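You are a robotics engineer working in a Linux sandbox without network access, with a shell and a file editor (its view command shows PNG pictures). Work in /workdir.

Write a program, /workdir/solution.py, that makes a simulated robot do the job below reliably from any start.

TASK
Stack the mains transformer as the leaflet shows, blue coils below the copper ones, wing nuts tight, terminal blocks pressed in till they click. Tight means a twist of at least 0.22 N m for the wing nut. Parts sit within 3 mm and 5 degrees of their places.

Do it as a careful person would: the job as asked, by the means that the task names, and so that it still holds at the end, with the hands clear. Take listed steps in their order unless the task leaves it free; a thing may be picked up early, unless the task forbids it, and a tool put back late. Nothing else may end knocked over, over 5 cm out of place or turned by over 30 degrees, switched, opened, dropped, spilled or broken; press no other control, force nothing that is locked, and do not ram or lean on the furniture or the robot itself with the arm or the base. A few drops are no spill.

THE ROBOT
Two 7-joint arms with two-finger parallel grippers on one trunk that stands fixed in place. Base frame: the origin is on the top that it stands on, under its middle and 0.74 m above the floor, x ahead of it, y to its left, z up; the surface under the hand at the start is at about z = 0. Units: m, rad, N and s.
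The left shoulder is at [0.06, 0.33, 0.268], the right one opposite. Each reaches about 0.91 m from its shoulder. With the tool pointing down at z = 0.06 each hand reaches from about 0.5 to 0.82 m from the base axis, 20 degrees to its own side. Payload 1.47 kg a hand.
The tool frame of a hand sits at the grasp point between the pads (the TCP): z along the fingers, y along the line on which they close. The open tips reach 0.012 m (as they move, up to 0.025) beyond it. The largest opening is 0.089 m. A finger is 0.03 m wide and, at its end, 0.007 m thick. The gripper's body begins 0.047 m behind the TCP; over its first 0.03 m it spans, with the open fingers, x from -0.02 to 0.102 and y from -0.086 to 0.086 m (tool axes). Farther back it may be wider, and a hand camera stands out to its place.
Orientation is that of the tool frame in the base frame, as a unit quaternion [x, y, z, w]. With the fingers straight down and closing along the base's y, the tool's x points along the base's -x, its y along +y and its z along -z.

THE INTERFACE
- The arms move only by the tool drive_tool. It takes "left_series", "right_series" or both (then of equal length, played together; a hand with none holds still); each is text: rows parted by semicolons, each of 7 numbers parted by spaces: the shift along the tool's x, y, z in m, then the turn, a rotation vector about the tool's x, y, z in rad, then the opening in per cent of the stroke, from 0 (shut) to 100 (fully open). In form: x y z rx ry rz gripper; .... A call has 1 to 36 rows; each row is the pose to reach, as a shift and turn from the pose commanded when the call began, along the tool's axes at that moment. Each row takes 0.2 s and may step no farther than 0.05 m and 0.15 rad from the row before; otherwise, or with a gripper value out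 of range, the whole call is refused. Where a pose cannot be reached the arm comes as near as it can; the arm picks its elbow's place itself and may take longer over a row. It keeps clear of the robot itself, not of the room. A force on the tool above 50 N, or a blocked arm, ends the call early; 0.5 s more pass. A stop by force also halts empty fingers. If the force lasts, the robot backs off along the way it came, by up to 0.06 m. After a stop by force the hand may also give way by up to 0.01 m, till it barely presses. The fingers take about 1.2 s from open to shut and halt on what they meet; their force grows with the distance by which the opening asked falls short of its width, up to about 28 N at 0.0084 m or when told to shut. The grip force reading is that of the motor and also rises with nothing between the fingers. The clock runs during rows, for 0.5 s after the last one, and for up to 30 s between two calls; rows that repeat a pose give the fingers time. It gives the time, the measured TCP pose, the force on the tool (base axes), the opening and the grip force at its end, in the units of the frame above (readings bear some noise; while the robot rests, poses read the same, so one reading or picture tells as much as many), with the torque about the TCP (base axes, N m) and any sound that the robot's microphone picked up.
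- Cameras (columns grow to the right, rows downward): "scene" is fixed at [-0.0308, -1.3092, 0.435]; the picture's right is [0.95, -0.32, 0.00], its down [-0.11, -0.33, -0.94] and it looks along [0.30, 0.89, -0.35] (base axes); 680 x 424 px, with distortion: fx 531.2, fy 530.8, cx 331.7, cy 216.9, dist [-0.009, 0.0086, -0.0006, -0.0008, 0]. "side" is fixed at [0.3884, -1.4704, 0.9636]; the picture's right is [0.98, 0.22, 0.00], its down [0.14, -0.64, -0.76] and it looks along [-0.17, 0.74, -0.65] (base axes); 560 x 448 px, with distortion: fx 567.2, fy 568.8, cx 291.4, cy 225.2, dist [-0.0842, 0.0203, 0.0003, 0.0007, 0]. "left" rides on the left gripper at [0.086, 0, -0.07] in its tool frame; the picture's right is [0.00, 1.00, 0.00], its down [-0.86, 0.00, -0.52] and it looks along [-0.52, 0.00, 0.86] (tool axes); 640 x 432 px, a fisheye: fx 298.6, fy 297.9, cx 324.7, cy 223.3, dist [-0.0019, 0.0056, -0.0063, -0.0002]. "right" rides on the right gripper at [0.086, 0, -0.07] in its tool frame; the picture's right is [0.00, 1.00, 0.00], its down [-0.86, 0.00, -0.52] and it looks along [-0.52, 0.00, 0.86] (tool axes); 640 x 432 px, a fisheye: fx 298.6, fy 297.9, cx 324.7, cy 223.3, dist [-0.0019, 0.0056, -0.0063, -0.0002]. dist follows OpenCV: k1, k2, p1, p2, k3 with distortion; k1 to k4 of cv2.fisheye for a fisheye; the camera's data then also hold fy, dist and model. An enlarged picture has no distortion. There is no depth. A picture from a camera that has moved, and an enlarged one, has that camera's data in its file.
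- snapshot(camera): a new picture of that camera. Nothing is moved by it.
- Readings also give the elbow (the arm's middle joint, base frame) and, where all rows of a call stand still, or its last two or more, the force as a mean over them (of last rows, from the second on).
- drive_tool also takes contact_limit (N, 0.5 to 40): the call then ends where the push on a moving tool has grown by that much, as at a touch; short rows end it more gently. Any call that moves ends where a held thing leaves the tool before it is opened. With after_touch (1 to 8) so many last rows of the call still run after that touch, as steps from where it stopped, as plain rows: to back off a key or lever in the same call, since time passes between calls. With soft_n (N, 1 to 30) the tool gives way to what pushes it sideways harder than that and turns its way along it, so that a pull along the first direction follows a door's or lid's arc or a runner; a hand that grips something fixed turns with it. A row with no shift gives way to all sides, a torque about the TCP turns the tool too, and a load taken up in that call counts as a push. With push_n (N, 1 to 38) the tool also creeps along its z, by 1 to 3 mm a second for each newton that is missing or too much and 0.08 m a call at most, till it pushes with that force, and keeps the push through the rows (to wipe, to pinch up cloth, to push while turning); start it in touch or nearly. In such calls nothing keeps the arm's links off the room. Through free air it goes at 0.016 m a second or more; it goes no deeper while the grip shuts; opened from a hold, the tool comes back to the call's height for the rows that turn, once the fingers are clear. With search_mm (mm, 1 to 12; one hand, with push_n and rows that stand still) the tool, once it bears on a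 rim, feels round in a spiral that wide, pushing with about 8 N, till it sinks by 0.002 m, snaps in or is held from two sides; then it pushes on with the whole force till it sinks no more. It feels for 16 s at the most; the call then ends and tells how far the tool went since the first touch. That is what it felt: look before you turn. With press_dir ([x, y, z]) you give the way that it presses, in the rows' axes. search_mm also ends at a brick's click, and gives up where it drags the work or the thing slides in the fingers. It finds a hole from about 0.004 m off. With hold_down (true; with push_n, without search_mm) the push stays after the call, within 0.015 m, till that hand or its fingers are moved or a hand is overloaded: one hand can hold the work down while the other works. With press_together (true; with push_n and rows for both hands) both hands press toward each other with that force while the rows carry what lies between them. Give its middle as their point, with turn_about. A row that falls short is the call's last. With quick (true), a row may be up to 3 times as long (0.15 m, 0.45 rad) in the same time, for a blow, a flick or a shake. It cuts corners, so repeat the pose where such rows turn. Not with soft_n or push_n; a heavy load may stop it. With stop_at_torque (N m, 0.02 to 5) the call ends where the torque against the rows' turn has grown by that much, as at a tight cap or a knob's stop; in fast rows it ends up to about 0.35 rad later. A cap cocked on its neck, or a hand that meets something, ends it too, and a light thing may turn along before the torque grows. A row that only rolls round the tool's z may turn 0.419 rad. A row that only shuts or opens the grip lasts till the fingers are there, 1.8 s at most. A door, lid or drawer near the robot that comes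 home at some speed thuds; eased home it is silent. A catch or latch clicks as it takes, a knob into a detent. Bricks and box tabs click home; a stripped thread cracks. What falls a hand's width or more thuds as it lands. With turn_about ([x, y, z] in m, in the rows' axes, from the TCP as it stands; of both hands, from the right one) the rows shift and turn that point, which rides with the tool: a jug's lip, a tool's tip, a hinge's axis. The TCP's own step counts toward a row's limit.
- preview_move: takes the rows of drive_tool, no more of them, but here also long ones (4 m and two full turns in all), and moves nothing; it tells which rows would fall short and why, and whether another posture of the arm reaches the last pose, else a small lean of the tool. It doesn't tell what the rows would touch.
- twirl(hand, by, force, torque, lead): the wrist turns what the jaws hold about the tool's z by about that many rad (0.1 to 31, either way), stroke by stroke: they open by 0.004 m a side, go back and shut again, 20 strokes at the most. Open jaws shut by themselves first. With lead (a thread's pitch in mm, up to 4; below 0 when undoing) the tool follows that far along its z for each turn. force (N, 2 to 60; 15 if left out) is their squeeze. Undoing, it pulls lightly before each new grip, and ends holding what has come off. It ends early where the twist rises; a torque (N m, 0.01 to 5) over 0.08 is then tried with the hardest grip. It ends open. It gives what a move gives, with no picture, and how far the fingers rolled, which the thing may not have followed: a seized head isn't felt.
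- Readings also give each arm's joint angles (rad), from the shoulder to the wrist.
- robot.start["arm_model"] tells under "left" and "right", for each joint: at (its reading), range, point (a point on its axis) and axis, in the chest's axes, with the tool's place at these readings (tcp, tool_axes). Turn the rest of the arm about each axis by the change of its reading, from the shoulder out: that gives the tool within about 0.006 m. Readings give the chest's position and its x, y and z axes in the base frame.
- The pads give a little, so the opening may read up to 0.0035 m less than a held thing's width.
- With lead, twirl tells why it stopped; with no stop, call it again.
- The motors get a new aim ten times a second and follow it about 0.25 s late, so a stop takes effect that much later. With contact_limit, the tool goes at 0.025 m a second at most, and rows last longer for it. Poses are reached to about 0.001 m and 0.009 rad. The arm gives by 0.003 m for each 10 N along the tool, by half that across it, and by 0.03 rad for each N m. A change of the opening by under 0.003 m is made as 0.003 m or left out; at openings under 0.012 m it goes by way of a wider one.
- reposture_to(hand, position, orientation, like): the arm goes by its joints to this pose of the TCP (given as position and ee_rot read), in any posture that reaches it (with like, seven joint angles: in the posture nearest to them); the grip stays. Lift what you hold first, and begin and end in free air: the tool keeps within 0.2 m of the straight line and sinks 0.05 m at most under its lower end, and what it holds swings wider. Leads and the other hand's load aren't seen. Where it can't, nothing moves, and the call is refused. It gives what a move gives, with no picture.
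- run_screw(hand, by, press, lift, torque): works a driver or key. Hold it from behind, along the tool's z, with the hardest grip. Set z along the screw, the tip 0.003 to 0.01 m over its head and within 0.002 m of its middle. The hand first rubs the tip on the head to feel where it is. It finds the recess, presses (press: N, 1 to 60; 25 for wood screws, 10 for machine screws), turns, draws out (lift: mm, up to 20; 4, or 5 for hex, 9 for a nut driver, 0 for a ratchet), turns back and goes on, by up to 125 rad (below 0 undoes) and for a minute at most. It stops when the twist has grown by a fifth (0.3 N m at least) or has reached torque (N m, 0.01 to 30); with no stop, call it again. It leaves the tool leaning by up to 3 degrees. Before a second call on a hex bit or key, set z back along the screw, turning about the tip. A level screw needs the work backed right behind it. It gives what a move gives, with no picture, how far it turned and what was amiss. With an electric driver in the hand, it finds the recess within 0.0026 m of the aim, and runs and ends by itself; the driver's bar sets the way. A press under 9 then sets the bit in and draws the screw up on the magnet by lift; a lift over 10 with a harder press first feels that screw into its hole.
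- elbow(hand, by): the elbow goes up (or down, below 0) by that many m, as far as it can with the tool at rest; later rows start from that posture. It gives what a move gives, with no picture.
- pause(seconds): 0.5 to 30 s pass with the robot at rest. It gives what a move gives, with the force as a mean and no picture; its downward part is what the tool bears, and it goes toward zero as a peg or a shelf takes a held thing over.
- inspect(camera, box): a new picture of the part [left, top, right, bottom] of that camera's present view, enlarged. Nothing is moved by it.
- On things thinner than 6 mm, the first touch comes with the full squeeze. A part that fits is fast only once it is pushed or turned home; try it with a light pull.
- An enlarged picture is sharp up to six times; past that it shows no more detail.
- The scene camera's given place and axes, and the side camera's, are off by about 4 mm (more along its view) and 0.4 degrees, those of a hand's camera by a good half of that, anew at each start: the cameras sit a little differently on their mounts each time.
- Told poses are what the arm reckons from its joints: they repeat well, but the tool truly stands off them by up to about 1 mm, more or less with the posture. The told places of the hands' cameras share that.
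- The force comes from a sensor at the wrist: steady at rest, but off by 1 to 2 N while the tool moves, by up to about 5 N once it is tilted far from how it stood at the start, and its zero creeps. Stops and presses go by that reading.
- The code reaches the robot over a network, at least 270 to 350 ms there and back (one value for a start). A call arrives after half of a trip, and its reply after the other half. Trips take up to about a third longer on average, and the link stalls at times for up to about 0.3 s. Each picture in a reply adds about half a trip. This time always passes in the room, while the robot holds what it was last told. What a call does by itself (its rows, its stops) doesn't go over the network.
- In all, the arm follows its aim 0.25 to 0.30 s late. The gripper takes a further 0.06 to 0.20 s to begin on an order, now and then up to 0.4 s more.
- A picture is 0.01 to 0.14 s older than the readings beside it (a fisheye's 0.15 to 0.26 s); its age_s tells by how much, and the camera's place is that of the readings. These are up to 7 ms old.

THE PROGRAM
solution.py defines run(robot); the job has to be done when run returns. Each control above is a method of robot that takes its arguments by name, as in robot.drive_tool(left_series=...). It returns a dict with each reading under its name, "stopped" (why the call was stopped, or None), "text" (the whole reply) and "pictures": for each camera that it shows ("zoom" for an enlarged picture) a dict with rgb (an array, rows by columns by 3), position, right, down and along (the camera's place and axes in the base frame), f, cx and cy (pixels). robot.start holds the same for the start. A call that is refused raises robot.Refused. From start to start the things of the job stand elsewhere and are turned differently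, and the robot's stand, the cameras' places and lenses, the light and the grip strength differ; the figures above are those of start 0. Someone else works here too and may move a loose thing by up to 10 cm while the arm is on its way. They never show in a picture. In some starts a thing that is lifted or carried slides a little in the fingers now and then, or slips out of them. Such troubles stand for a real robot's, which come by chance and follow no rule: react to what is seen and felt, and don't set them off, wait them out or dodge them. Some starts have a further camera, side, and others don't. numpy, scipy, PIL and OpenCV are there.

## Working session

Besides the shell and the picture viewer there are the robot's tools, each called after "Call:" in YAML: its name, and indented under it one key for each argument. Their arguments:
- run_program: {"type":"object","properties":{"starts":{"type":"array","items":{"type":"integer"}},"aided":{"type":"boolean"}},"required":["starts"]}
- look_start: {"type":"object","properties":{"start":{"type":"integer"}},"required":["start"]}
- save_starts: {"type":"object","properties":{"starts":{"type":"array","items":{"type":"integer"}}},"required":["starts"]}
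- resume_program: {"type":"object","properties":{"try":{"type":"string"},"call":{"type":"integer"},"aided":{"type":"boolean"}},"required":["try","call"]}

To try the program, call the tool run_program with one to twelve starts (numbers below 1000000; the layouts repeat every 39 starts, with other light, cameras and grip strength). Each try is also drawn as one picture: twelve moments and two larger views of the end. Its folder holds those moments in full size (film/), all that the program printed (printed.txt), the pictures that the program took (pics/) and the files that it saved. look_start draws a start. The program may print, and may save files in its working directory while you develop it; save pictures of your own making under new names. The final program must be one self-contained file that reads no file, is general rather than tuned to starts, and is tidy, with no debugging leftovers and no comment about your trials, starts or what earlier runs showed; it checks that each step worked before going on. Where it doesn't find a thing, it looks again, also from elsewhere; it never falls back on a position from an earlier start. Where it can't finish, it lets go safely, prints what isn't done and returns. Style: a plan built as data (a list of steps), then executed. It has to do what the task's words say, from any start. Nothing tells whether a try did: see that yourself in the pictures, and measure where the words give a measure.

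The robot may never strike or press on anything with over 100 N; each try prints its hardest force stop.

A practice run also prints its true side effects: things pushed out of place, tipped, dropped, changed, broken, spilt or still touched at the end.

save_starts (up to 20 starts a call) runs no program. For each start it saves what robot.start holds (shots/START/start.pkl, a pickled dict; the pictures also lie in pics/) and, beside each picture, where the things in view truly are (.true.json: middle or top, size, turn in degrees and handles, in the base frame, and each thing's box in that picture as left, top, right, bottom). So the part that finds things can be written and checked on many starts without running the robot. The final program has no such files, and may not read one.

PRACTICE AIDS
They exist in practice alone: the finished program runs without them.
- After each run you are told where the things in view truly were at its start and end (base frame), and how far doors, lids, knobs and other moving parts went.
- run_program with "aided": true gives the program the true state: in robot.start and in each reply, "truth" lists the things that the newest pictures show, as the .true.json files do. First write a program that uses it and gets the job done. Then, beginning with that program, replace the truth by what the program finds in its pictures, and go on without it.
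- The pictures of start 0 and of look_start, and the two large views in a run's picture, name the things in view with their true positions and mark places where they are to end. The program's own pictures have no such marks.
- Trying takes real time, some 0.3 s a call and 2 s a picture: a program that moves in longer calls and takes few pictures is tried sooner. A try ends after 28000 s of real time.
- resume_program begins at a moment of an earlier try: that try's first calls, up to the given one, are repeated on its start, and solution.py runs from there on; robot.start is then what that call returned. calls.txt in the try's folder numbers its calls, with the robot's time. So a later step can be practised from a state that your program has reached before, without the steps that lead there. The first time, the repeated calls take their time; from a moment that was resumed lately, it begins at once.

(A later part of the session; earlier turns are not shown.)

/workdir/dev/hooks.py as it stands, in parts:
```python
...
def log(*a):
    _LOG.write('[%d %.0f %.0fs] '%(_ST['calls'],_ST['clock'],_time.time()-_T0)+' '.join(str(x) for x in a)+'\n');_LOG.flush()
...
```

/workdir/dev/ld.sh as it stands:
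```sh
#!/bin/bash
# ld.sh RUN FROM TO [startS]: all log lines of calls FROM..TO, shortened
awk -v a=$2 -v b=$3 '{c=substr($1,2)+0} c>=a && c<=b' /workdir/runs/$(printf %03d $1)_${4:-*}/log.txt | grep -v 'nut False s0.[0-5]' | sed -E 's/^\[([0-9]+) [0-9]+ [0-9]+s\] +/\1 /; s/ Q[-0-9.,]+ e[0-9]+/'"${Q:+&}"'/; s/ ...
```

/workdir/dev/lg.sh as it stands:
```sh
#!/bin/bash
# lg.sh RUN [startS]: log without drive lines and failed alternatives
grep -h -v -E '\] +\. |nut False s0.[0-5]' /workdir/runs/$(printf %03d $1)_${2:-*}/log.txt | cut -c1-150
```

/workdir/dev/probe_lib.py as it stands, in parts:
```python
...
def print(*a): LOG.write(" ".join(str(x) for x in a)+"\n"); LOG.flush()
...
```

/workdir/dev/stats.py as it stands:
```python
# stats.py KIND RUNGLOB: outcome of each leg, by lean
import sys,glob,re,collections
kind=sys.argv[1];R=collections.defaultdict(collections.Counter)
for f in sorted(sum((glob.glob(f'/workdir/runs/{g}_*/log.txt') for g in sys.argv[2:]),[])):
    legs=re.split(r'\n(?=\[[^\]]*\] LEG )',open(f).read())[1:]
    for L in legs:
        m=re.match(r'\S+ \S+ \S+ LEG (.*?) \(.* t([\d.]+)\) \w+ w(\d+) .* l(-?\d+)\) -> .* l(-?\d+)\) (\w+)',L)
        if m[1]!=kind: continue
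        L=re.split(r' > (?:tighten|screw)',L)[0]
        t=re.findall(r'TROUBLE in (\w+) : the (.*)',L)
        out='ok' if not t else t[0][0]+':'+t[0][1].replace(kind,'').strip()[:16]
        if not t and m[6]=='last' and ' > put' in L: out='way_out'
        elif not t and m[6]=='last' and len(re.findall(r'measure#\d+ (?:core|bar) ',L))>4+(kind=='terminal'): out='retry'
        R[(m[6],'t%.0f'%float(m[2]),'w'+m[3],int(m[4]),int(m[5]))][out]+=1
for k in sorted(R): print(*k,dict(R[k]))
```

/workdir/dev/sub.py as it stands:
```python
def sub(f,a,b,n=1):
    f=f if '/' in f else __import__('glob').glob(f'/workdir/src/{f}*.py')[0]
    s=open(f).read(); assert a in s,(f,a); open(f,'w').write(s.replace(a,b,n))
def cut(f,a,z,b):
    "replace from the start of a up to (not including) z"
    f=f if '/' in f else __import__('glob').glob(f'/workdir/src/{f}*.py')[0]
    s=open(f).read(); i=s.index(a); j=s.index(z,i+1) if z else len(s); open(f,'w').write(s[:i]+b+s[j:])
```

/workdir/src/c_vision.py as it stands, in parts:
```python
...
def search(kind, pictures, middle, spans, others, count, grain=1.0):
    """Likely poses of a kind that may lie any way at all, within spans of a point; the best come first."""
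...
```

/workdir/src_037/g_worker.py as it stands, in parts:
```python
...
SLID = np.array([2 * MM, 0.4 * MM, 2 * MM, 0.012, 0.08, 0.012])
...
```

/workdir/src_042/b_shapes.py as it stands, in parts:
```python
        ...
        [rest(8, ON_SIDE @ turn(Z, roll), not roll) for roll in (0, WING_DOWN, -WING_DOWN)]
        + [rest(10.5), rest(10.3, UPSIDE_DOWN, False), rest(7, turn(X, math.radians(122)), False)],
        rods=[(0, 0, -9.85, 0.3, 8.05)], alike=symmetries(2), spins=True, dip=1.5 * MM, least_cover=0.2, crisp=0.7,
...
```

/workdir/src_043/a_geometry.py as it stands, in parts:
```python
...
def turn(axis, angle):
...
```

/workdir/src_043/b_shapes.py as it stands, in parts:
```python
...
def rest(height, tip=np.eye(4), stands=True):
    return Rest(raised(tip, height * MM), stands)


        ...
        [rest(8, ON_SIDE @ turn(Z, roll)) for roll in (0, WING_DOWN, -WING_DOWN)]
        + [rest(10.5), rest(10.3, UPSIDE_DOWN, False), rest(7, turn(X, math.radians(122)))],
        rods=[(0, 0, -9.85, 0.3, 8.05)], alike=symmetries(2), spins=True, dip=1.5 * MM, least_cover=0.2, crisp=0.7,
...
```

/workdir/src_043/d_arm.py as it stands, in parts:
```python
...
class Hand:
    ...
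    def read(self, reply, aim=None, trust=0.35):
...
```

View /workdir/pics/ends.png

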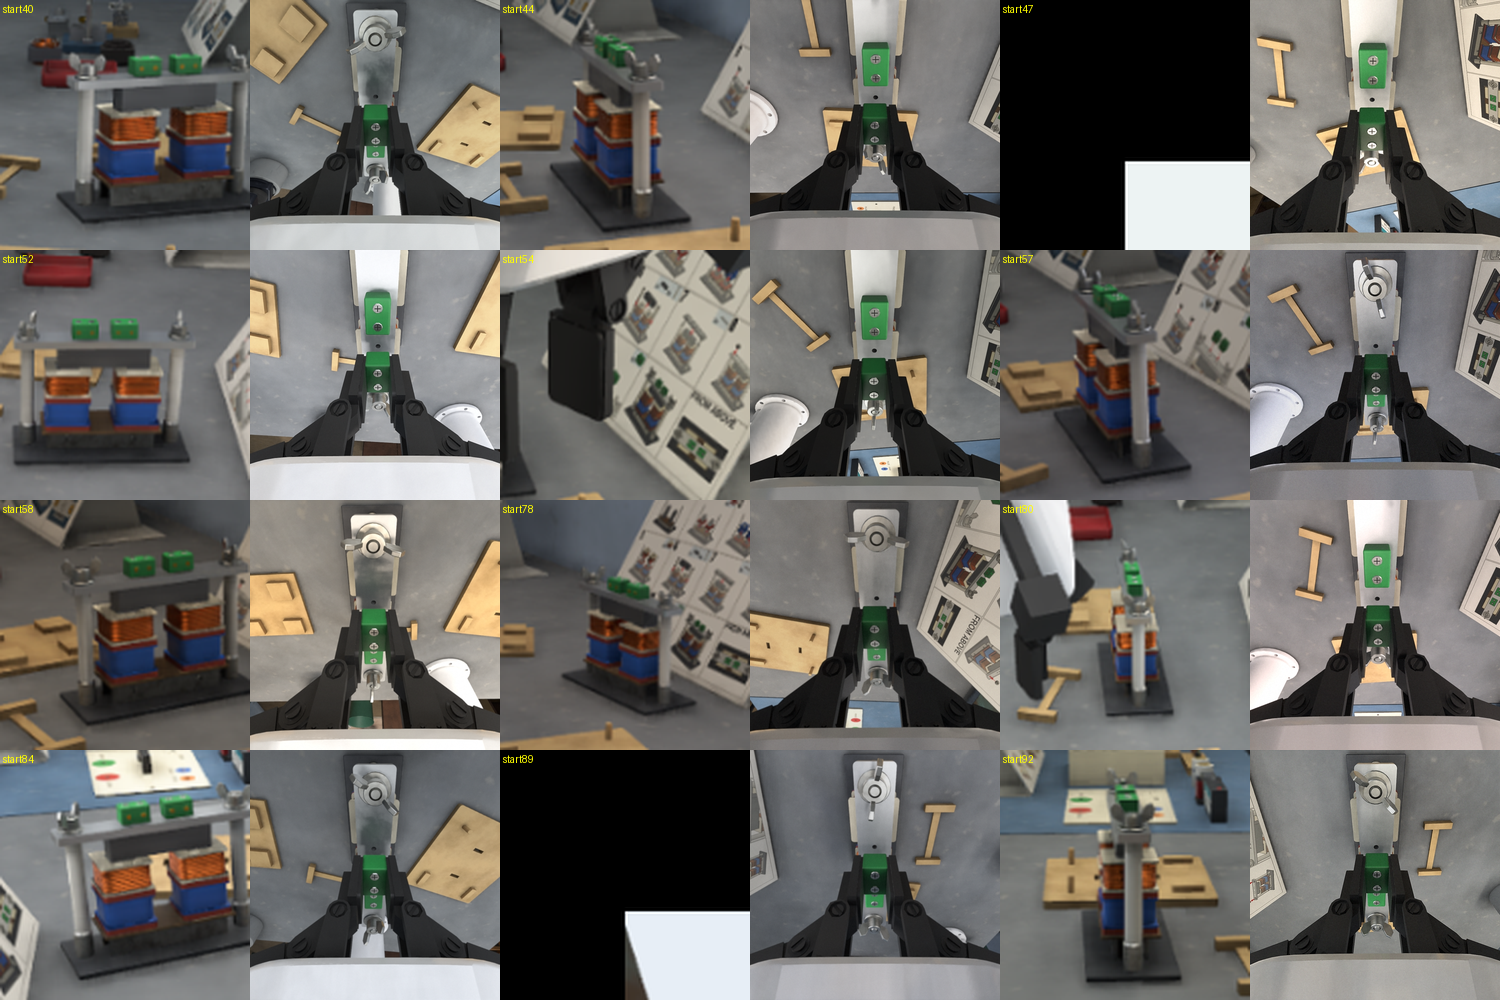

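```bash
cd /workdir && grep -h -o -E "'heard': '[^']*'" runs/04[123]_start*/log.txt | sort | uniq -c; for s in 54 40 58; do echo "== $s"; bash dev/lg.sh 43 start$s | grep -E 'LEG nut|TROUBLE.*nut|LOCATE.*nut|LOAD.*nut|fell short' | cut -c1-150 | sed -E 's/^\[([0-9]+) [0-9]+ [0-9]+s\] +/\1 /'; done
```

```text
     62 'heard': 'snap'
      8 'heard': 'thud'
== 54
440 LEG nut (230.0 -290.6 18.0 y-74.3 t0.0) right w39 (226.0 -291.7 39.5 h16 l-30) -> (154.9 143.6 23.0 h180 l2) stop 10.3s
443 TROUBLE in take : the nut lies a little differently
443 LEG nut (229.9 -294.2 18.0 y-75.2 t18.3) right w20 (230.1 -288.4 40.5 h-60 l-30) -> (134.8 40.9 30.5 h60 l-30) stop 16.0s
454 LOAD#78 nut SLID s0.35 [-9.67  0.24 -7.3 ] [ 0.17  2.34 -0.1 ]
461 LEG nut (142.9 42.0 8.0 y31.8 t18.3) right w39 (147.1 38.7 27.4 h-58 l-0) -> (150.2 54.5 26.5 h-139 l62) stop 16.3s
472 TROUBLE in swing : the nut slipped from the fingers
500 LOCATE#86 nut guess (166.4 62.0 10.7 y117.8 t17.0) -> (166.4 62.0 8.0 y117.5 t18.3) slant 0 s0.79 4 views 27s None
500 LEG nut (166.4 62.0 8.0 y117.5 t18.3) right w39 (169.9 66.0 27.4 h28 l0) -> (150.2 54.5 26.5 h-139 l62) stop 8.8s
510 TROUBLE in swing : the nut slipped from the fingers
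536 LOCATE#91 nut guess (158.1 47.6 9.3 y-73.3 t17.9) -> (158.0 47.1 8.0 y-72.9 t18.3) slant 0 s0.79 4 views 13s None
536 LEG nut (158.0 47.1 8.0 y-72.9 t18.3) left w39 (153.7 43.8 27.4 h17 l-0) -> (238.1 8.6 27.4 h-90 l-0) stop 27.3s
550 LOAD#95 nut held s0.80 [-0.13 -0.04 -0.19] [ 0.22 -0.03 -0.88]
557 LEG nut (239.3 3.2 8.0 y-178.8 t18.3) right w39 (237.3 8.2 27.5 h91 l-0) -> (150.2 54.5 26.5 h-139 l62) stop 9.9s
567 TROUBLE in deliver : the nut slipped from the fingers
596 LOCATE#103 nut guess (227.7 12.3 7.7 y-163.3 t8.9) -> (226.1 17.7 7.0 y-142.8 t32.0) slant 0 s0.75 4 views 26s None
596 LEG nut (226.1 17.7 7.0 y-142.8 t32.0) right w39 (225.5 18.5 25.5 h127 l-2) -> (141.0 143.6 25.5 h-0 l-2) stop 19.0s
610 LOAD#105 nut held s0.89 [-0.37  0.12 -0.41] [-0.11  0.26  0.2 ]
617 LEG nut (139.7 143.9 7.0 y90.8 t32.0) right w39 (156.6 144.1 25.8 h-179 l62) -> (149.8 60.7 28.8 h60 l-31) stop 13.0s
629 LOAD#108 nut held s0.90 [0.85 0.87 0.89] [ 0.1  -0.41 -0.06]
631 LOAD#109 nut held s0.95 [0.64 0.56 0.64] [ 0.17 -0.09 -0.27]
637 LEG nut (142.9 49.4 10.5 y-28.0 t0.0) right w39 (142.9 49.4 34.8 h62 l-0) -> (347.8 2.5 180.0 h51 l0) last 0.5s
654 LOAD#121 nut held s1.03 [-0.09  0.53 -0.12] [-0.53 -0.08  0.3 ]
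744 LEG nut (201.0 -381.9 8.0 y45.7 t0.0) right w26 (196.2 -386.0 30.2 h30 l-30) -> (494.1 -374.2 30.2 h-30 l-30) stop 14.6s
757 LOAD#139 nut SLID s0.25 [-6.73 -0.11  2.4 ] [-0.08 18.47  0.06]
764 TROUBLE in put : the nut is not seen where it was put
791 LOCATE#147 nut guess (500.1 -384.2 10.3 y-62.6 t15.8) -> (500.0 -384.2 8.0 y-62.6 t18.3) slant 0 s0.90 4 views 20s None
791 LEG nut (500.0 -384.2 8.0 y-62.6 t18.3) right w39 (496.5 -388.1 27.4 h-153 l0) -> (496.6 -390.9 26.5 h71 l62) stop 11.9s
803 LOAD#151 nut held s0.86 [0.45 0.29 0.44] [ 0.51  0.1  -0.58]
810 LEG nut (500.3 -378.3 10.5 y149.8 t0.0) right w39 (500.3 -378.3 34.8 h-120 l0) -> (322.5 -157.1 180.1 h21 l0) last 0.2s
828 LOAD#168 nut held s0.93 [0.63 0.4  0.53] [-0.11 -0.06  0.14]
== 40
624 LEG nut (370.3 -555.0 8.0 y36.7 t0.0) right w39 (373.8 -559.7 29.5 h-53 l-30) -> (461.6 -125.4 161.8 h-100 l60) last 10.5s
642 LOAD#99 nut held s0.62 [-0.63 -0.21 -0.54] [0.04 0.5  0.16]
731 LEG nut (161.9 -480.5 8.0 y-94.3 t0.0) right w39 (157.7 -480.2 29.5 h-4 l-30) -> (480.0 -408.1 23.0 h90 l2) stop 9.2s
740 TROUBLE in take : the fingers did not close on the nut
740 LEG nut (161.0 -481.6 8.0 y-94.9 t0.0) right w39 (156.9 -481.2 29.5 h175 l30) -> (487.4 -406.1 23.0 h-60 l-2) stop 10.4s
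744 TROUBLE in take : the nut is not where it was
770 LOCATE#120 nut guess (141.1 -398.5 9.0 y-122.6 t18.7) -> (141.1 -398.4 8.0 y-122.6 t18.3) slant 0 s0.86 4 views 17s None
770 LEG nut (141.1 -398.4 8.0 y-122.6 t18.3) right w26 (152.2 -404.0 35.1 h-45 l-30) -> (326.8 -303.5 35.1 h-75 l-30) stop 10.9s
779 TROUBLE in take : the fingers did not close on the nut
779 LEG nut (141.1 -398.2 8.0 y-122.6 t18.3) right w30 (152.2 -397.2 39.0 h-15 l-30) -> (330.1 -297.9 39.0 h-45 l-30) stop 15.3s
782 TROUBLE in take : the nut lies a little differently
782 LEG nut (138.9 -396.4 8.0 y-104.3 t18.3) right w26 (150.3 -394.8 39.2 h-15 l-30) -> (327.1 -302.4 39.2 h-75 l-30) stop 7.9s
785 TROUBLE in take : the right arm fell short
785 LEG nut (138.8 -396.5 8.0 y-104.3 t18.3) right w34 (145.3 -405.4 30.0 h-45 l-30) -> (148.9 -86.7 30.0 h45 l-30) stop 17.0s
796 LOAD#136 nut SLID s0.21 [1.04 0.02 1.82] [-0.01  0.02  0.01]
803 TROUBLE in put : the nut is not seen where it was put
830 LOCATE#144 nut guess (139.5 -103.8 7.9 y43.7 t18.9) -> (139.6 -103.8 8.0 y43.5 t18.3) slant 0 s0.85 4 views 20s None
830 LEG nut (139.6 -103.8 8.0 y43.5 t18.3) left w39 (144.4 -106.1 27.4 h-46 l0) -> (154.2 -88.9 26.5 h-169 l62) stop 18.9s
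841 LOAD#148 nut held s0.89 [0.31 1.12 0.39] [-0.16  0.32 -0.17]
843 LOAD#149 nut held s0.91 [-0.04  0.59  0.01] [-0.2   0.25 -0.13]
850 LEG nut (144.2 -93.7 10.5 y-89.9 t0.0) left w39 (144.2 -93.7 34.8 h0 l0) -> (305.2 -201.5 180.3 h-70 l-0) last 0.2s
867 LOAD#161 nut held s0.93 [0.15 0.12 0.13] [ 0.12 -0.04 -0.15]
== 58
430 LEG nut (157.3 -250.4 8.0 y116.9 t0.0) left w39 (162.5 -247.8 29.5 h27 l-30) -> (276.8 -121.6 161.5 h-61 l60) last 8.1s
450 LOAD#76 nut held s0.88 [ 0.18 -0.26  0.1 ] [ 0.05 -0.53 -0.16]
540 LEG nut (160.0 -460.0 8.0 y-93.3 t0.0) right w39 (155.9 -459.8 29.5 h-3 l-30) -> (432.6 -7.8 23.0 h-60 l2) stop 25.8s
551 LOAD#92 nut held s1.07 [-0.1  -0.3  -0.11] [ 0.09 -0.13 -0.04]
558 TROUBLE in put : the nut is not seen where it was put
582 LOCATE#96 nut guess (440.1 -25.7 9.0 y-150.3 t17.4) -> (439.9 -25.5 8.0 y-151.0 t18.3) slant 0 s0.81 4 views 21s None
582 LEG nut (439.9 -25.5 8.0 y-151.0 t18.3) right w39 (435.9 -22.0 27.4 h119 l0) -> (435.7 -6.4 26.5 h-79 l62) stop 14.6s
594 LOAD#100 nut held s0.93 [ 0.14 -0.22  0.12] [ 0.46 -0.2  -0.51]
601 LEG nut (439.9 -13.7 10.5 y1.7 t0.0) right w39 (439.9 -13.7 34.8 h92 l0) -> (449.1 -142.2 181.1 h29 l0) last 0.4s
618 LOAD#122 nut held s1.05 [ 0.21 -0.26  0.13] [-0.12  0.13  0.08]
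```

```bash
cd /workdir && W=130 bash dev/ld.sh 43 464 472 start54; W=130 bash dev/ld.sh 43 504 510 start54 | grep -v measure; W=130 bash dev/ld.sh 43 562 567 start54 | grep -v measure; W=130 bash dev/ld.sh 43 795 803 start54| grep -v measure; python3 dev/stats.py nut 038 039 041 042 043 | tail -40
```

```text
464 measure#82 nut True s0.86 (142.1 41.8 8.0 y31.1 t18.3) moved [-0.73 -0.12  0.  ] 0.7deg
465 . r 2  (149.6 40.2 72.5 h-59 l-0) op 51.2 g0 F [0.3, -0.3, -0.6] Tz 0.01  
466 . r 15 {'cl': 3} (146.7 38.7 31.4 h-59 l-0) op 51.2 g0 F [0.1, 0.1, -0.3] Tz 0.02  
467 . r 17 {'cl': 2} (146.2 38.2 25.7 h-59 l-0) op 50.8 g0 F [-0.1, -0.7, 0.4] Tz 0.01 stop 15 (right)
468 . r 2  (146.8 38.8 26.6 h-59 l-0) op 38.3 g26 F [1.2, 0.1, 2.2] Tz 0.02  
469 . r 2  (145.9 37.9 65.7 h-59 l-0) op 38.3 g26 F [0.3, -0.4, -0.6] Tz 0.02  
469 > put
471 . r 36  (250.6 152.2 101.2 h171 l-0) op 38.3 g25 F [0.4, -0.6, -0.6] Tz 0.02  
472 . r 19  (149.6 53.7 62.2 h-138 l62) op 26.7 g0 F [0.3, 0.2, -0.4] Tz 0.03 stop 19 (right): the held thing left the tool; the c
472 TROUBLE in swing : the nut slipped from the fingers
504 . r 2  (167.9 68.3 72.1 h27 l-0) op 50.8 g0 F [0.1, -0.5, -0.5] Tz 0.03  
505 . r 15 {'cl': 3} (170.1 65.5 31.3 h27 l0) op 50.8 g0 F [0.2, -0.5, -0.4] Tz 0.03  
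506 . r 17 {'cl': 2} (169.9 65.5 25.8 h27 l0) op 50.8 g0 F [0.3, -0.7, -0.3] Tz 0.02 stop 15 (right)
507 . r 2  (170.1 65.9 26.7 h27 l0) op 38.9 g26 F [-0.1, 0.6, 2.1] Tz 0.02  
508 . r 2  (170.2 65.1 65.4 h27 l-0) op 38.9 g25 F [0.2, -0.7, -1.0] Tz 0.03  
508 > put
510 . r 36  (181.2 78.3 101.8 h50 l-0) op 26.7 g0 F [0.0, -0.2, -0.5] Tz 0.03 stop 5 (right): the held thing left the tool; the co
510 TROUBLE in swing : the nut slipped from the fingers
563 . r 2  (234.6 7.8 72.4 h90 l0) op 50.8 g0 F [0.3, -0.3, -0.6] Tz 0.02  
564 . r 15 {'cl': 3} (238.4 8.3 31.8 h90 l0) op 50.8 g0 F [0.3, -0.4, -0.7] Tz 0.03  
565 . r 18 {'cl': 2} (239.2 7.4 25.8 h90 l0) op 50.8 g0 F [0.4, -0.5, -0.5] Tz 0.02 stop 17 (right)
566 . r 2  (239.3 10.1 28.6 h90 l0) op 37.3 g2 F [-1.2, 0.8, 6.5] Tz 0.02  
567 . r 2  (238.8 7.6 65.4 h90 l-0) op 26.4 g0 F [0.3, -0.3, -0.7] Tz 0.02 stop 2 (right): the held thing left the tool; the comma
567 TROUBLE in deliver : the nut slipped from the fingers
795 . r 2  (498.7 -392.3 72.6 h-153 l-0) op 50.8 g0 F [0.4, -0.8, -0.5] Tz 0.01  
796 . r 15 {'cl': 3} (497.1 -387.8 31.9 h-153 l-0) op 50.8 g0 F [0.6, -0.9, -0.8] Tz 0.01  
797 . r 18 {'cl': 2} (496.4 -387.6 25.8 h-153 l-0) op 50.8 g0 F [0.3, -0.7, -0.1] Tz 0.01 stop 15 (right)
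798 . r 2  (496.7 -387.9 26.7 h-153 l-0) op 38.3 g26 F [0.9, -2.2, 1.8] Tz 0.0  
799 . r 2  (495.7 -387.3 65.1 h-153 l-0) op 38.3 g26 F [0.2, -1.0, -0.7] Tz 0.01  
799 > put
801 . r 36  (453.4 -551.2 101.4 h65 l0) op 38.3 g26 F [0.6, -1.0, -0.9] Tz 0.01  
802 . r 13  (496.2 -390.7 60.9 h71 l62) op 38.3 g26 F [0.2, -1.0, -0.5] Tz 0.05  
803 LOAD#151 nut held s0.86 [0.45 0.29 0.44] [ 0.51  0.1  -0.58]
last t0 w39 -15 -15 {'ok': 2}
last t0 w39 -15 75 {'way_out': 9, 'take:lies a little di': 5, 'swing:slipped from the': 1, 'take:is not where it ': 1, 'ok': 14, 'retry': 1}
last t0 w39 0 0 {'ok': 24, 'take:fingers did not ': 1, 'take:is not where it ': 1}
last t0 w39 0 90 {'way_out': 1, 'take:lies a little di': 2, 'ok': 1}
last t0 w39 60 -30 {'take:is not where it ': 1}
last t18 w38 -15 75 {'swing:slipped from the': 1, 'take:fingers met some': 1, 'take:fingers did not ': 1, 'take:lies a little di': 1, 'take:is not where it ': 2}
last t18 w38 0 90 {'way_out': 10, 'put:stops short of i': 1, 'take:fingers did not ': 4, 'deliver:slipped from the': 1, 'swing:slipped from the': 1}
last t18 w39 0 90 {'ok': 5, 'way_out': 1, 'take:fingers did not ': 3, 'deliver:slipped from the': 1, 'swing:slipped from the': 1, 'take:fingers met some': 11}
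stop t0 w14 -30 -30 {'ok': 1}
stop t0 w16 -30 -30 {'ok': 1}
stop t0 w20 -30 -30 {'ok': 3}
stop t0 w26 -30 -30 {'deliver:slipped from the': 1, 'put:is not seen wher': 1}
stop t0 w28 0 0 {'put:is not seen wher': 1, 'take:is not where it ': 1}
stop t0 w30 -30 -30 {'put:is not seen wher': 1}
stop t0 w39 -30 -30 {'ok': 3}
stop t0 w39 -30 2 {'take:fingers did not ': 1, 'put:is not seen wher': 3, 'take:lies a little di': 1, 'swing:slipped from the': 1}
stop t0 w39 -15 -15 {'take:lies a little di': 3, 'ok': 4, 'put:is not seen wher': 1}
stop t0 w39 0 0 {'ok': 6, 'take:is not where it ': 1}
stop t0 w39 0 61 {'take:is not where it ': 1}
stop t0 w39 30 -31 {'ok': 4, 'take:fingers did not ': 1}
stop t0 w39 30 -2 {'take:is not where it ': 1}
stop t0 w39 30 30 {'ok': 3}
stop t0 w39 45 -16 {'ok': 2}
stop t0 w39 45 45 {'ok': 1}
stop t18 w16 -30 -30 {'ok': 3, 'fit:did not get to i': 1}
stop t18 w16 -15 -15 {'deliver:slipped from the': 1}
stop t18 w18 -30 -30 {'ok': 1}
stop t18 w20 -30 -30 {'ok': 2}
stop t18 w22 -30 -30 {'put:is not seen wher': 1}
stop t18 w24 -15 -15 {'take:fingers did not ': 1}
stop t18 w26 -30 -30 {'take:fingers did not ': 1, 'take:right arm fell s': 1}
stop t18 w30 -30 -30 {'take:lies a little di': 1}
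stop t18 w34 -30 -30 {'put:is not seen wher': 1}
stop t18 w38 -15 -15 {'take:fingers did not ': 2, 'take:is not where it ': 2}
stop t18 w38 0 0 {'take:fingers did not ': 1}
stop t18 w39 0 0 {'ok': 17, 'take:fingers did not ': 2, 'fit:did not get to i': 1}
stop t18 w39 0 62 {'ok': 19, 'swing:slipped from the': 2, 'deliver:slipped from the': 1}
stop t32 w39 -2 -2 {'ok': 1}
stop t32 w39 -2 30 {'ok': 1}
stop t32 w39 62 -31 {'ok': 1}
```

```bash
cd /workdir && grep -h -E 'LOCATE.* nut' runs/03[3-9]_*/log.txt runs/04*/log.txt | sed -E 's/.*-> \(([-0-9.]+) ([-0-9.]+) ([-0-9.]+) y[-0-9.]+ t([0-9.]+)\).*/\3 t\4/' | sort | uniq -c | sort -rn | head -12; python3 - <<'E'
exec(open('/workdir/dev/sub.py').read())
sub('b',"rest(7, turn(X, math.radians(122)))]","rest(7, turn(X, math.radians(122)), False)]")
E
for s in 84 44; do echo "== $s"; bash dev/lg.sh 43 start$s | grep -E 'LEG copper|TROUBLE.*copper|LOCATE.*copper|LOAD.*copper' | cut -c1-150 | sed -E 's/^\[([0-9]+) [0-9]+ [0-9]+s\] +/\1 /'; done; grep -h 'TROUBLE.*\(no way\|fell short\)' runs/043*/log.txt | cut -c1-100
```

```text
     27 8.0 t18.3
     12 10.5 t0.0
      6 7.0 t32.0
      3 8.0 t0.0
      3 18.5 t0.0
      1 9.3 t48.3
      1 9.1 t18.6
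      1 8.8 t18.8
      1 61.8 t30.3
      1 4.7 t18.3
      1 28.3 t25.3
      1 24.7 t24.1
== 84
249 LEG copper coil (140.3 -484.7 14.0 y45.8 t0.0) right w50 (143.8 -488.0 28.4 h-44 l-30) -> (322.4 -188.2 28.4 h60 l-30) stop 1.0s
255 TROUBLE in take : the fingers met something beside the copper coil
255 LEG copper coil (139.2 -485.2 14.0 y46.3 t0.0) right w50 (135.8 -488.7 28.4 h-134 l-30) -> (322.4 -716.5 28.4 h-60 l-30) stop 0.8s
258 TROUBLE in take : the copper coil is not where it was
285 LOCATE#35 copper coil guess (168.4 -424.6 14.3 y-43.9 t1.6) -> (169.0 -424.9 14.0 y136.0 t0.0) slant 0 s1.10 4 views 6s None
285 LEG copper coil (169.0 -424.9 14.0 y136.0 t0.0) right w50 (172.5 -428.2 28.4 h-44 l-30) -> (322.4 -716.5 28.4 h-60 l-30) stop 2.5s
296 LOAD#37 copper coil held s1.05 [-0.31 -0.17 -0.33] [-0.11 -0.06 -0.02]
303 LEG copper coil (320.6 -712.5 14.0 y119.8 t0.0) right w50 (320.6 -712.5 23.6 h-60 l-0) -> (407.5 -285.6 97.1 h11 l-0) last 0.1s
320 LOAD#41 copper coil held s1.04 [ 0.34 -0.04  0.15] [-0.22 -0.47  0.07]
335 LOAD#44 copper coil SLID s1.04 [ 0.53 -0.12  4.5 ] [-0.09 -0.48 -0.01]
338 LOAD#46 copper coil held s1.07 [ 0.2  -0.09  0.06] [-0.04  0.02 -0.1 ]
347 LEG copper coil (495.7 -674.2 14.0 y-0.9 t0.0) right w50 (495.7 -674.2 23.6 h-1 l-0) -> (332.8 -299.5 97.0 h11 l0) last 0.1s
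364 LOAD#51 copper coil held s1.05 [ 0.08 -0.09 -0.12] [-0.07 -0.01 -0.09]
== 44
223 LEG copper coil (348.0 -554.3 14.0 y15.5 t0.0) right w50 (348.0 -554.3 23.6 h-74 l-0) -> (329.5 -153.1 97.3 h-91 l-0) last 1.2s
240 LOAD#33 copper coil held s0.87 [-0.05 -0.02 -0.02] [-0.2   0.19  0.12]
256 LOAD#36 copper coil SLID s0.86 [-0.22 -0.12  6.54] [-0.02 -0.9  -0.03]
259 LOAD#38 copper coil held s0.80 [-0.11  0.31  0.01] [-0.02 -0.14  0.02]
268 LEG copper coil (256.7 -559.5 14.0 y65.1 t0.0) right w50 (256.7 -559.5 23.6 h-25 l-0) -> (328.6 -229.0 97.0 h89 l0) last 0.1s
286 LOAD#43 copper coil SLID s1.04 [ 0.22 -0.15  6.27] [-0.05  0.07 -0.05]
289 LOAD#45 copper coil held s1.04 [-0.01  0.05 -0.19] [-0.05 -0.11  0.03]
[110 290 421s] TROUBLE in swing : the right arm finds no way there
[785 1744 1558s] TROUBLE in take : the right arm fell short
[681 1441 1232s] TROUBLE in run_down : the right arm fell short
[693 1459 1238s] TROUBLE in swing : the left arm finds no way there
[102 238 402s] TROUBLE in swing : the left arm finds no way there
[173 375 456s] TROUBLE in swing : the left arm finds no way there
[467 971 860s] TROUBLE in swing : the left arm finds no way there
[1052 2515 2225s] TROUBLE in swing : the right arm finds no way there
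```

```bash
cd /workdir && grep -l 'finds no way' runs/043*/log.txt | while read f; do grep -H 'TROUBLE.*no way' $f | cut -c1-100; done; W=230 bash dev/ld.sh 43 92 112 start40 | grep -v measure;  echo; W=230 bash dev/ld.sh 43 1036 1056 start89 | grep -v measure
```

```text
runs/043_start40/log.txt:[110 290 421s] TROUBLE in swing : the right arm finds no way there
runs/043_start44/log.txt:[693 1459 1238s] TROUBLE in swing : the left arm finds no way there
runs/043_start84/log.txt:[102 238 402s] TROUBLE in swing : the left arm finds no way there
runs/043_start84/log.txt:[173 375 456s] TROUBLE in swing : the left arm finds no way there
runs/043_start84/log.txt:[467 971 860s] TROUBLE in swing : the left arm finds no way there
runs/043_start89/log.txt:[1052 2515 2225s] TROUBLE in swing : the right arm finds no way there
94 . r 15  (426.7 -96.2 209.8 h-76 l-9) op 88.8 g0 F [-0.2, -0.6, -0.7] Tz 0.0  
95 LOCATE#5 spacer guess (427.0 -96.3 17.1 y64.9 t10.2) -> (427.2 -96.2 16.9 y65.0 t10.7) slant 11 s0.97 4 views 6s None
95 LEG spacer (427.2 -96.2 16.9 y65.0 t10.7) right w50 (427.9 -95.7 39.0 h65 l-4) -> (504.1 -515.6 24.6 h-30 l-15) stop 0.7s
97 . r 26  (428.8 -96.8 109.1 h65 l-4) op 62.0 g0 F [-0.3, -0.1, -0.5] Tz -0.01  
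99 . r 2  (429.1 -94.9 84.1 h65 l-4) op 62.0 g0 F [-0.3, -0.1, -0.2] Tz -0.01  
100 . r 15 {'cl': 3} (428.5 -94.7 42.9 h65 l-4) op 62.0 g0 F [-0.4, -0.1, -0.3] Tz 0.0  
101 . r 5 {'cl': 2} (428.2 -94.7 39.4 h65 l-4) op 62.0 g0 F [-0.3, 0.0, -0.3] Tz 0.0  
102 . r 2  (428.3 -94.7 39.6 h65 l-4) op 50.0 g28 F [-0.3, -0.1, 0.2] Tz 0.0  
103 . r 2  (428.7 -95.0 79.1 h65 l-4) op 50.0 g28 F [-0.3, 0.0, -0.6] Tz 0.0  
103 > put
105 . r 29  (505.3 -515.7 60.8 h-30 l-15) op 50.0 g28 F [0.0, 0.0, -0.8] Tz 0.01  
106 LOAD#7 spacer SLID s1.02 [0.82 0.24 3.25] [-0.13 15.58  0.1 ]
106 > straighten
107 . r 5  (504.7 -516.5 240.4 h-30 l-15) op 50.0 g28 F [-0.3, 0.1, -1.0] Tz 0.0  
108 . r 4  (474.9 -506.3 359.9 h-30 l-15) op 50.0 g28 F [0.1, -0.3, -0.9] Tz 0.0  
109 . repos r  {'hand': 'right'} (445.6 -496.9 400.2 h-24 l0) op 50.0 g27 F [-0.2, -0.6, -0.4] Tz 0.0  
110 . repos r  {'hand': 'right'} (442.4 -503.1 400.1 h-30 l0) op 50.0 g28 F [-0.2, -0.1, -0.6] Tz 0.01  
110 TROUBLE in swing : the right arm finds no way there
110 > put
112 TROUBLE in swing : the spacer slipped from the fingers

1036 LOAD#209 terminal held s1.08 [-0.32 -0.   -0.3 ] [ 0.01  0.   -0.  ]
1038 . l 25 {'cl': 2} (316.8 -17.4 167.5 h-83 l-0) op 18.0 g28 F [0.1, 0.4, 0.2] Tz 0.01 stop 22 (left)
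1039 . l 3 {'push_n': 26, 'search_mm': 4} (316.1 -16.6 162.5 h-83 l0) op 18.0 g28 F [0.7, -0.4, 0.4] Tz 0.01 stop 3 (left): it sank and bears again, or is held from two sides; the commanded pose is now the mea {'the left tool went
1040 . l 2  (316.1 -16.6 162.5 h-83 l0) op 24.0 g0 F [0.2, 0.0, -0.2] Tz 0.0  
1041 . l 2  (316.4 -16.7 204.6 h-83 l0) op 24.0 g0 F [0.0, 0.1, -0.2] Tz 0.0  
1042 . l 2  (316.2 -16.7 204.4 h-83 l0) op 42.0 g0 F [0.0, 0.2, -0.2] Tz 0.0  
1042 LEG terminal (182.2 -378.6 9.0 y148.6 t0.0) right w28 (186.3 -371.9 29.6 h-121 l45) -> (440.0 -108.7 29.6 h-90 l45) stop 4.3s
1044 . l 34  (183.9 646.8 361.2 h69 l-0) op 42.0 g0 F [0.4, 0.2, -0.3] Tz 0.0  
1045 . elbow r  {'hand': 'right', 'by': 0.2} (183.5 -646.1 360.5 h-69 l-0) op 51.9 g0 F [0.3, 0.7, -1.1] Tz 0.03  {'right hand out of reach, approached as far as the arm can': 'row 1'}
1046 preview: right hand would fall short: row 33 (row ... robot's body; short by 0.026 m and 0.0 rad; no clear posture reaches the last pose from here; it does with the tool turned by [-0.227, 0.14, 0.0] rad about the base axes)
1046 > straighten
1047 . r 2  (183.5 -646.1 360.5 h-69 l-0) op 39.9 g0 F [0.2, 1.1, -1.0] Tz 0.03  
1048 . r 2  (183.5 -646.2 360.6 h-69 l-0) op 39.9 g0 F [0.2, 1.2, -1.1] Tz 0.04  
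1049 . repos r  {'hand': 'right'} (184.1 -645.7 399.8 h-69 l0) op 39.9 g0 F [-0.3, 1.1, -1.2] Tz 0.03  
1050 . repos r  {'hand': 'right'} (359.2 -444.2 399.9 h-21 l-0) op 39.9 g0 F [-0.4, 0.8, -1.0] Tz 0.03  
1051 . repos r  {'hand': 'right'} (346.6 -186.6 399.9 h-111 l0) op 39.9 g0 F [0.0, 0.6, -1.1] Tz 0.02  
1052 preview: right hand would fall short: row 18 (row ... robot's body; short by 0.025 m and 0.0 rad; no clear posture reaches the last pose from here; it does with the tool turned by [-0.227, 0.14, 0.0] rad about the base axes)
1052 TROUBLE in swing : the right arm finds no way there
1052 LEG terminal (182.2 -378.6 9.0 y148.6 t0.0) right w24 (187.5 -383.7 30.4 h-30 l-30) -> (141.8 -149.4 30.3 h90 l-30) stop 8.7s
1054 . r 30  (186.6 -383.6 100.4 h-30 l-30) op 36.0 g0 F [0.2, 1.1, -1.2] Tz 0.11  
1055 TROUBLE in take : the terminal lies a little differently
1055 LEG terminal (182.2 -380.7 9.0 y-35.2 t0.0) right w24 (187.5 -385.8 30.3 h-30 l-30) -> (141.7 -149.4 30.5 h90 l-30) stop 8.4s
1056 . r 2  (188.0 -385.8 100.4 h-30 l-30) op 36.0 g0 F [0.2, 0.8, -1.5] Tz 0.09  
```

```bash
cd /workdir && W=250 bash dev/ld.sh 43 88 104 start84 | grep -v measure; W=200 bash dev/ld.sh 43 458 470 start84 | grep -v measure
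```

```text
88 preview: left hand would fall short: row 7, 8, 9  ...  stretched; short by 0.011 m and 0.0 rad; no clear posture reaches the last pose from here; it does with the tool turned by [-0.506, -0.105, 0.0] rad about the base axes)
89 preview: left hand would fall short: row 4, 5, 6, ...  stretched; short by 0.027 m and 0.0 rad; no clear posture reaches the last pose from here; it does with the tool turned by [-0.506, -0.105, 0.0] rad about the base axes)
90 preview: left hand would fall short: row 11, 12,  ...  stretched; short by 0.008 m and 0.0 rad; no clear posture reaches the last pose from here; it does with the tool turned by [-0.506, -0.105, 0.0] rad about the base axes)
91 preview: left hand would fall short: row 3, 4, 5, ... s stretched; short by 0.01 m and 0.0 rad; no clear posture reaches the last pose from here; it does with the tool turned by [-0.506, -0.105, 0.0] rad about the base axes)
92 preview: left hand would fall short: row 19, 20,  ...  stretched; short by 0.008 m and 0.0 rad; no clear posture reaches the last pose from here; it does with the tool turned by [-0.506, -0.105, 0.0] rad about the base axes)
92 > straighten
93 . l 2  (353.8 -249.9 239.7 h-169 l-0) op 88.8 g0 F [0.5, -0.1, 0.1] Tz -0.02  
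94 . l 5  (301.8 -146.8 360.0 h-169 l-0) op 88.8 g0 F [-0.1, -0.2, 0.1] Tz -0.01  
95 . repos l  {'hand': 'left'} (249.5 -44.8 400.6 h-63 l0) op 88.8 g0 F [0.0, -0.3, 0.1] Tz 0.0  
96 . repos l  {'hand': 'left'} (236.9 -50.4 399.9 h-169 l0) op 88.8 g0 F [0.1, -0.4, 0.1] Tz 0.0  
97 preview: left hand would fall short: row 20, 21,  ...  stretched; short by 0.008 m and 0.0 rad; no clear posture reaches the last pose from here; it does with the tool turned by [-0.506, -0.105, 0.0] rad about the base axes)
98 preview: left hand would fall short: row 18, 19,  ...  stretched; short by 0.019 m and 0.0 rad; no clear posture reaches the last pose from here; it does with the tool turned by [-0.506, -0.105, 0.0] rad about the base axes)
99 preview: left hand would fall short: row 14, 15,  ...  stretched; short by 0.017 m and 0.0 rad; no clear posture reaches the last pose from here; it does with the tool turned by [-0.506, -0.105, 0.0] rad about the base axes)
100 preview: left hand would fall short: row 21, 22,  ...  stretched; short by 0.013 m and 0.0 rad; no clear posture reaches the last pose from here; it does with the tool turned by [-0.506, -0.105, 0.0] rad about the base axes)
101 preview: left hand would fall short: row 10, 11,  ...  stretched; short by 0.017 m and 0.0 rad; no clear posture reaches the last pose from here; it does with the tool turned by [-0.506, -0.105, 0.0] rad about the base axes)
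102 preview: left hand would fall short: row 27, 28,  ... s stretched; short by 0.01 m and 0.0 rad; no clear posture reaches the last pose from here; it does with the tool turned by [-0.506, -0.105, 0.0] rad about the base axes)
102 TROUBLE in swing : the left arm finds no way there
104 . l 16  (256.1 -92.5 110.3 h-86 l-0) op 62.0 g0 F [0.1, -0.3, 0.2] Tz 0.0  
458 . repos l  {'hand': 'left'} (182.9 647.0 399.5 h69 l0) op 74.4 g0 F [-0.2, 0.4, 0.1] Tz -0.02  
459 . repos l  {'hand': 'left'} (449.7 485.9 399.8 h22 l0) op 74.4 g0 F [-0.4, 0.4, 0.2] Tz -0.02  
460 . repos l  {'hand': 'left'} (439.1 149.3 399.6 h-26 l-0) op 74.4 g0 F [-0.3, 0.3, 0.5] Tz -0.01  
461 . repos l  {'hand': 'left'} (185.5 -70.0 399.8 h11 l-0) op 74.4 g0 F [-0.1, 0.1, 0.3] Tz -0.02  
462 preview: left hand would fall short: row 7, 8, 9, ... tretched; short by 0.021 m and 0.0 rad; no clear posture reaches the last pose from here; it does with the tool turned by [-0.244, -0.052, -0.
463 preview: left hand would fall short: row 8, 9, 10 ... etched; short by 0.016 m and 0.017 rad; no clear posture reaches the last pose from here; it does with the tool turned by [-0.244, -0.052, -0.
464 preview: left hand would fall short: row 11, 12,  ... tretched; short by 0.007 m and 0.0 rad; no clear posture reaches the last pose from here; it does with the tool turned by [-0.244, -0.052, -0.
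465 preview: left hand would fall short: row 12, 13,  ... retched; short by 0.02 m and 0.017 rad; no clear posture reaches the last pose from here; it does with the tool turned by [-0.244, -0.052, -0.
466 preview: left hand would fall short: row 16, 17,  ... tretched; short by 0.019 m and 0.0 rad; no clear posture reaches the last pose from here; it does with the tool turned by [-0.244, -0.052, -0.
467 preview: left hand would fall short: row 21, 22,  ... tretched; short by 0.005 m and 0.0 rad; no clear posture reaches the last pose from here; it does with the tool turned by [-0.244, -0.052, -0.
467 TROUBLE in swing : the left arm finds no way there
469 . l 18  (320.7 -257.6 211.6 h10 l15) op 74.4 g0 F [-0.1, 0.5, 0.5] Tz -0.04  
```

```bash
cd /workdir && grep -l -i 'refused' runs/03[89]*/log.txt runs/04*/log.txt | head; python3 - <<'E'
import glob,re,collections,numpy as np
S=collections.defaultdict(list)
for f in sorted(glob.glob('/workdir/runs/04[123]_start*/log.txt')):
    name=f.split('/')[-2];calls=collections.defaultdict(dict)
    for l in open(f):
        m=re.match(r'\[(\d+) ',l)
        if not m: continue
        c=int(m[1])
        x=re.search(r'measure#\d+ ([a-z ]+) (True|False) s([-\d.]+) \(\S+ \S+ (\S+)',l)
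        if x:
            k='look '+x[1]+(' top' if float(x[4])>100 and x[1] in('nut','yoke','bar','washer') else '')
            calls[c][k]=max(calls[c].get(k,-9),float(x[3]))
        x=re.search(r'LOAD#\d+ ([a-z ]+) (held|SLID) s([-\d.]+)',l)
        if x: S['load '+x[1]].append((float(x[3]),name,c))
        x=re.search(r'FIND ([a-z ]+) \[(.*)\]',l)
        if x:
            for s in re.findall(r"\) ([-\d.]+)'",x[2]): S['find '+x[1]].append((float(s),name,c))
    for c,d in calls.items():
        for k,v in d.items(): S[k].append((v,name,c))
for k in sorted(S):
    v=sorted(S[k]);w=[x for x in v if x[0]>.3]
    print('%-18s n%4d med %.2f  <=.3:%2d  low:'%(k,len(v),np.median([x[0] for x in v]),len(v)-len(w)),' '.join('%.2f(%s:%d)'%(a,b[2:].replace('_start','_'),c) for a,b,c in w[:4]))
E
```

```text
find bar           n  68 med 1.03  <=.3: 0  low: 0.81(3_80:22) 0.86(3_54:24) 0.89(1_19:22) 0.90(1_15:26)
find blue coil     n 136 med 0.98  <=.3: 0  low: 0.77(2_39:22) 0.78(3_78:22) 0.80(2_39:22) 0.81(1_19:22)
find board         n  34 med 1.06  <=.3: 0  low: 0.98(1_18:50) 1.01(2_39:50) 1.02(3_54:53) 1.02(3_57:50)
find copper coil   n  68 med 1.01  <=.3: 0  low: 0.89(2_48:51) 0.93(1_13:50) 0.93(1_42:50) 0.94(2_56:51)
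find core          n  68 med 0.78  <=.3: 0  low: 0.58(2_55:25) 0.62(1_8:25) 0.67(3_80:22) 0.70(3_54:24)
find nut           n  68 med 0.74  <=.3: 0  low: 0.50(1_19:50) 0.50(2_43:59) 0.54(1_19:50) 0.57(3_40:50)
find sleeve        n  68 med 1.09  <=.3: 0  low: 0.96(3_58:55) 0.97(3_44:50) 0.97(3_89:50) 0.99(1_45:51)
find spacer        n 272 med 0.96  <=.3: 0  low: 0.71(1_19:22) 0.73(1_19:22) 0.76(2_45:22) 0.82(2_53:22)
find terminal      n  68 med 0.65  <=.3: 0  low: 0.54(1_13:50) 0.54(1_45:51) 0.54(2_48:51) 0.55(1_18:50)
find washer        n  68 med 1.06  <=.3: 0  low: 0.52(1_19:50) 0.59(2_51:49) 0.64(1_19:50) 0.69(2_39:50)
find yoke          n  34 med 0.89  <=.3: 0  low: 0.65(2_39:50) 0.74(1_8:53) 0.76(3_78:52) 0.79(1_19:50)
load bar           n  35 med 1.10  <=.3: 0  low: 0.87(2_51:502) 0.97(1_42:405) 0.98(1_1:412) 0.99(3_40:549)
load blue coil     n  91 med 0.97  <=.3: 0  low: 0.70(2_50:148) 0.71(1_18:177) 0.71(3_78:171) 0.74(2_43:285)
load copper coil   n  93 med 1.04  <=.3: 0  low: 0.80(3_44:259) 0.86(1_42:276) 0.86(3_44:256) 0.87(3_44:240)
load nut           n 149 med 0.94  <=.3: 4  low: 0.35(3_54:454) 0.41(1_18:661) 0.43(3_78:576) 0.57(2_39:990)
load sleeve        n  68 med 1.01  <=.3: 0  low: 0.84(3_40:519) 0.85(2_51:476) 0.85(3_58:336) 0.88(3_78:331)
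load spacer        n 146 med 1.00  <=.3: 0  low: 0.81(2_50:206) 0.84(3_78:225) 0.85(2_48:71) 0.85(3_92:213)
load terminal      n 199 med 1.02  <=.3: 0  low: 0.55(3_89:1066) 0.70(3_57:856) 0.76(1_13:1000) 0.77(2_48:1110)
load washer        n  71 med 0.91  <=.3: 0  low: 0.66(3_78:414) 0.70(2_41:394) 0.74(1_13:543) 0.74(3_80:448)
load yoke          n  41 med 1.04  <=.3: 0  low: 0.85(2_48:607) 0.88(2_43:541) 0.90(1_8:324) 0.92(2_43:549)
look bar           n  34 med 1.14  <=.3: 0  low: 1.05(1_19:370) 1.07(1_5:363) 1.08(3_44:385) 1.10(2_51:494)
look bar top       n 164 med 1.07  <=.3: 0  low: 0.93(2_51:511) 0.95(1_42:414) 0.97(3_92:383) 0.98(1_49:525)
look blue coil     n 169 med 0.95  <=.3: 6  low: 0.81(3_84:151) 0.83(2_45:133) 0.83(3_80:195) 0.84(1_45:179)
look board         n 161 med 1.11  <=.3: 0  low: 0.82(2_49:832) 0.97(2_56:947) 1.00(1_15:841) 1.00(1_15:924)
look copper coil   n 164 med 1.05  <=.3: 2  low: 0.62(2_45:305) 0.75(1_13:417) 0.87(1_19:276) 0.88(1_19:250)
look core          n1189 med 0.87  <=.3: 0  low: 0.47(1_18:723) 0.57(1_18:709) 0.57(1_18:726) 0.59(1_18:692)
look nut           n 240 med 0.87  <=.3: 9  low: 0.39(3_89:627) 0.65(3_54:749) 0.69(2_43:743) 0.69(2_46:661)
look nut top       n 668 med 0.97  <=.3: 0  low: 0.62(1_8:613) 0.62(3_54:931) 0.64(3_54:938) 0.67(3_57:793)
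look sleeve        n 133 med 1.11  <=.3: 0  low: 0.82(1_19:358) 0.84(2_51:459) 0.86(2_55:435) 0.87(2_41:349)
look spacer        n 286 med 1.03  <=.3: 0  low: 0.73(2_55:196) 0.82(1_49:163) 0.83(2_56:317) 0.84(1_13:215)
look terminal      n 391 med 1.02  <=.3: 1  low: 0.73(3_54:994) 0.75(2_48:1127) 0.75(3_78:833) 0.76(1_15:835)
look washer        n  66 med 1.07  <=.3: 0  low: 0.95(3_78:405) 1.01(2_39:812) 1.01(2_49:438) 1.02(1_1:459)
look washer top    n  66 med 0.92  <=.3: 0  low: 0.64(1_19:461) 0.72(2_45:450) 0.72(2_49:456) 0.75(1_15:470)
look yoke          n  48 med 0.81  <=.3: 0  low: 0.51(2_39:290) 0.52(2_39:661) 0.54(2_39:578) 0.55(2_39:456)
look yoke top      n  67 med 1.02  <=.3: 0  low: 0.77(2_50:352) 0.79(1_42:394) 0.80(1_19:367) 0.86(1_13:502)
```

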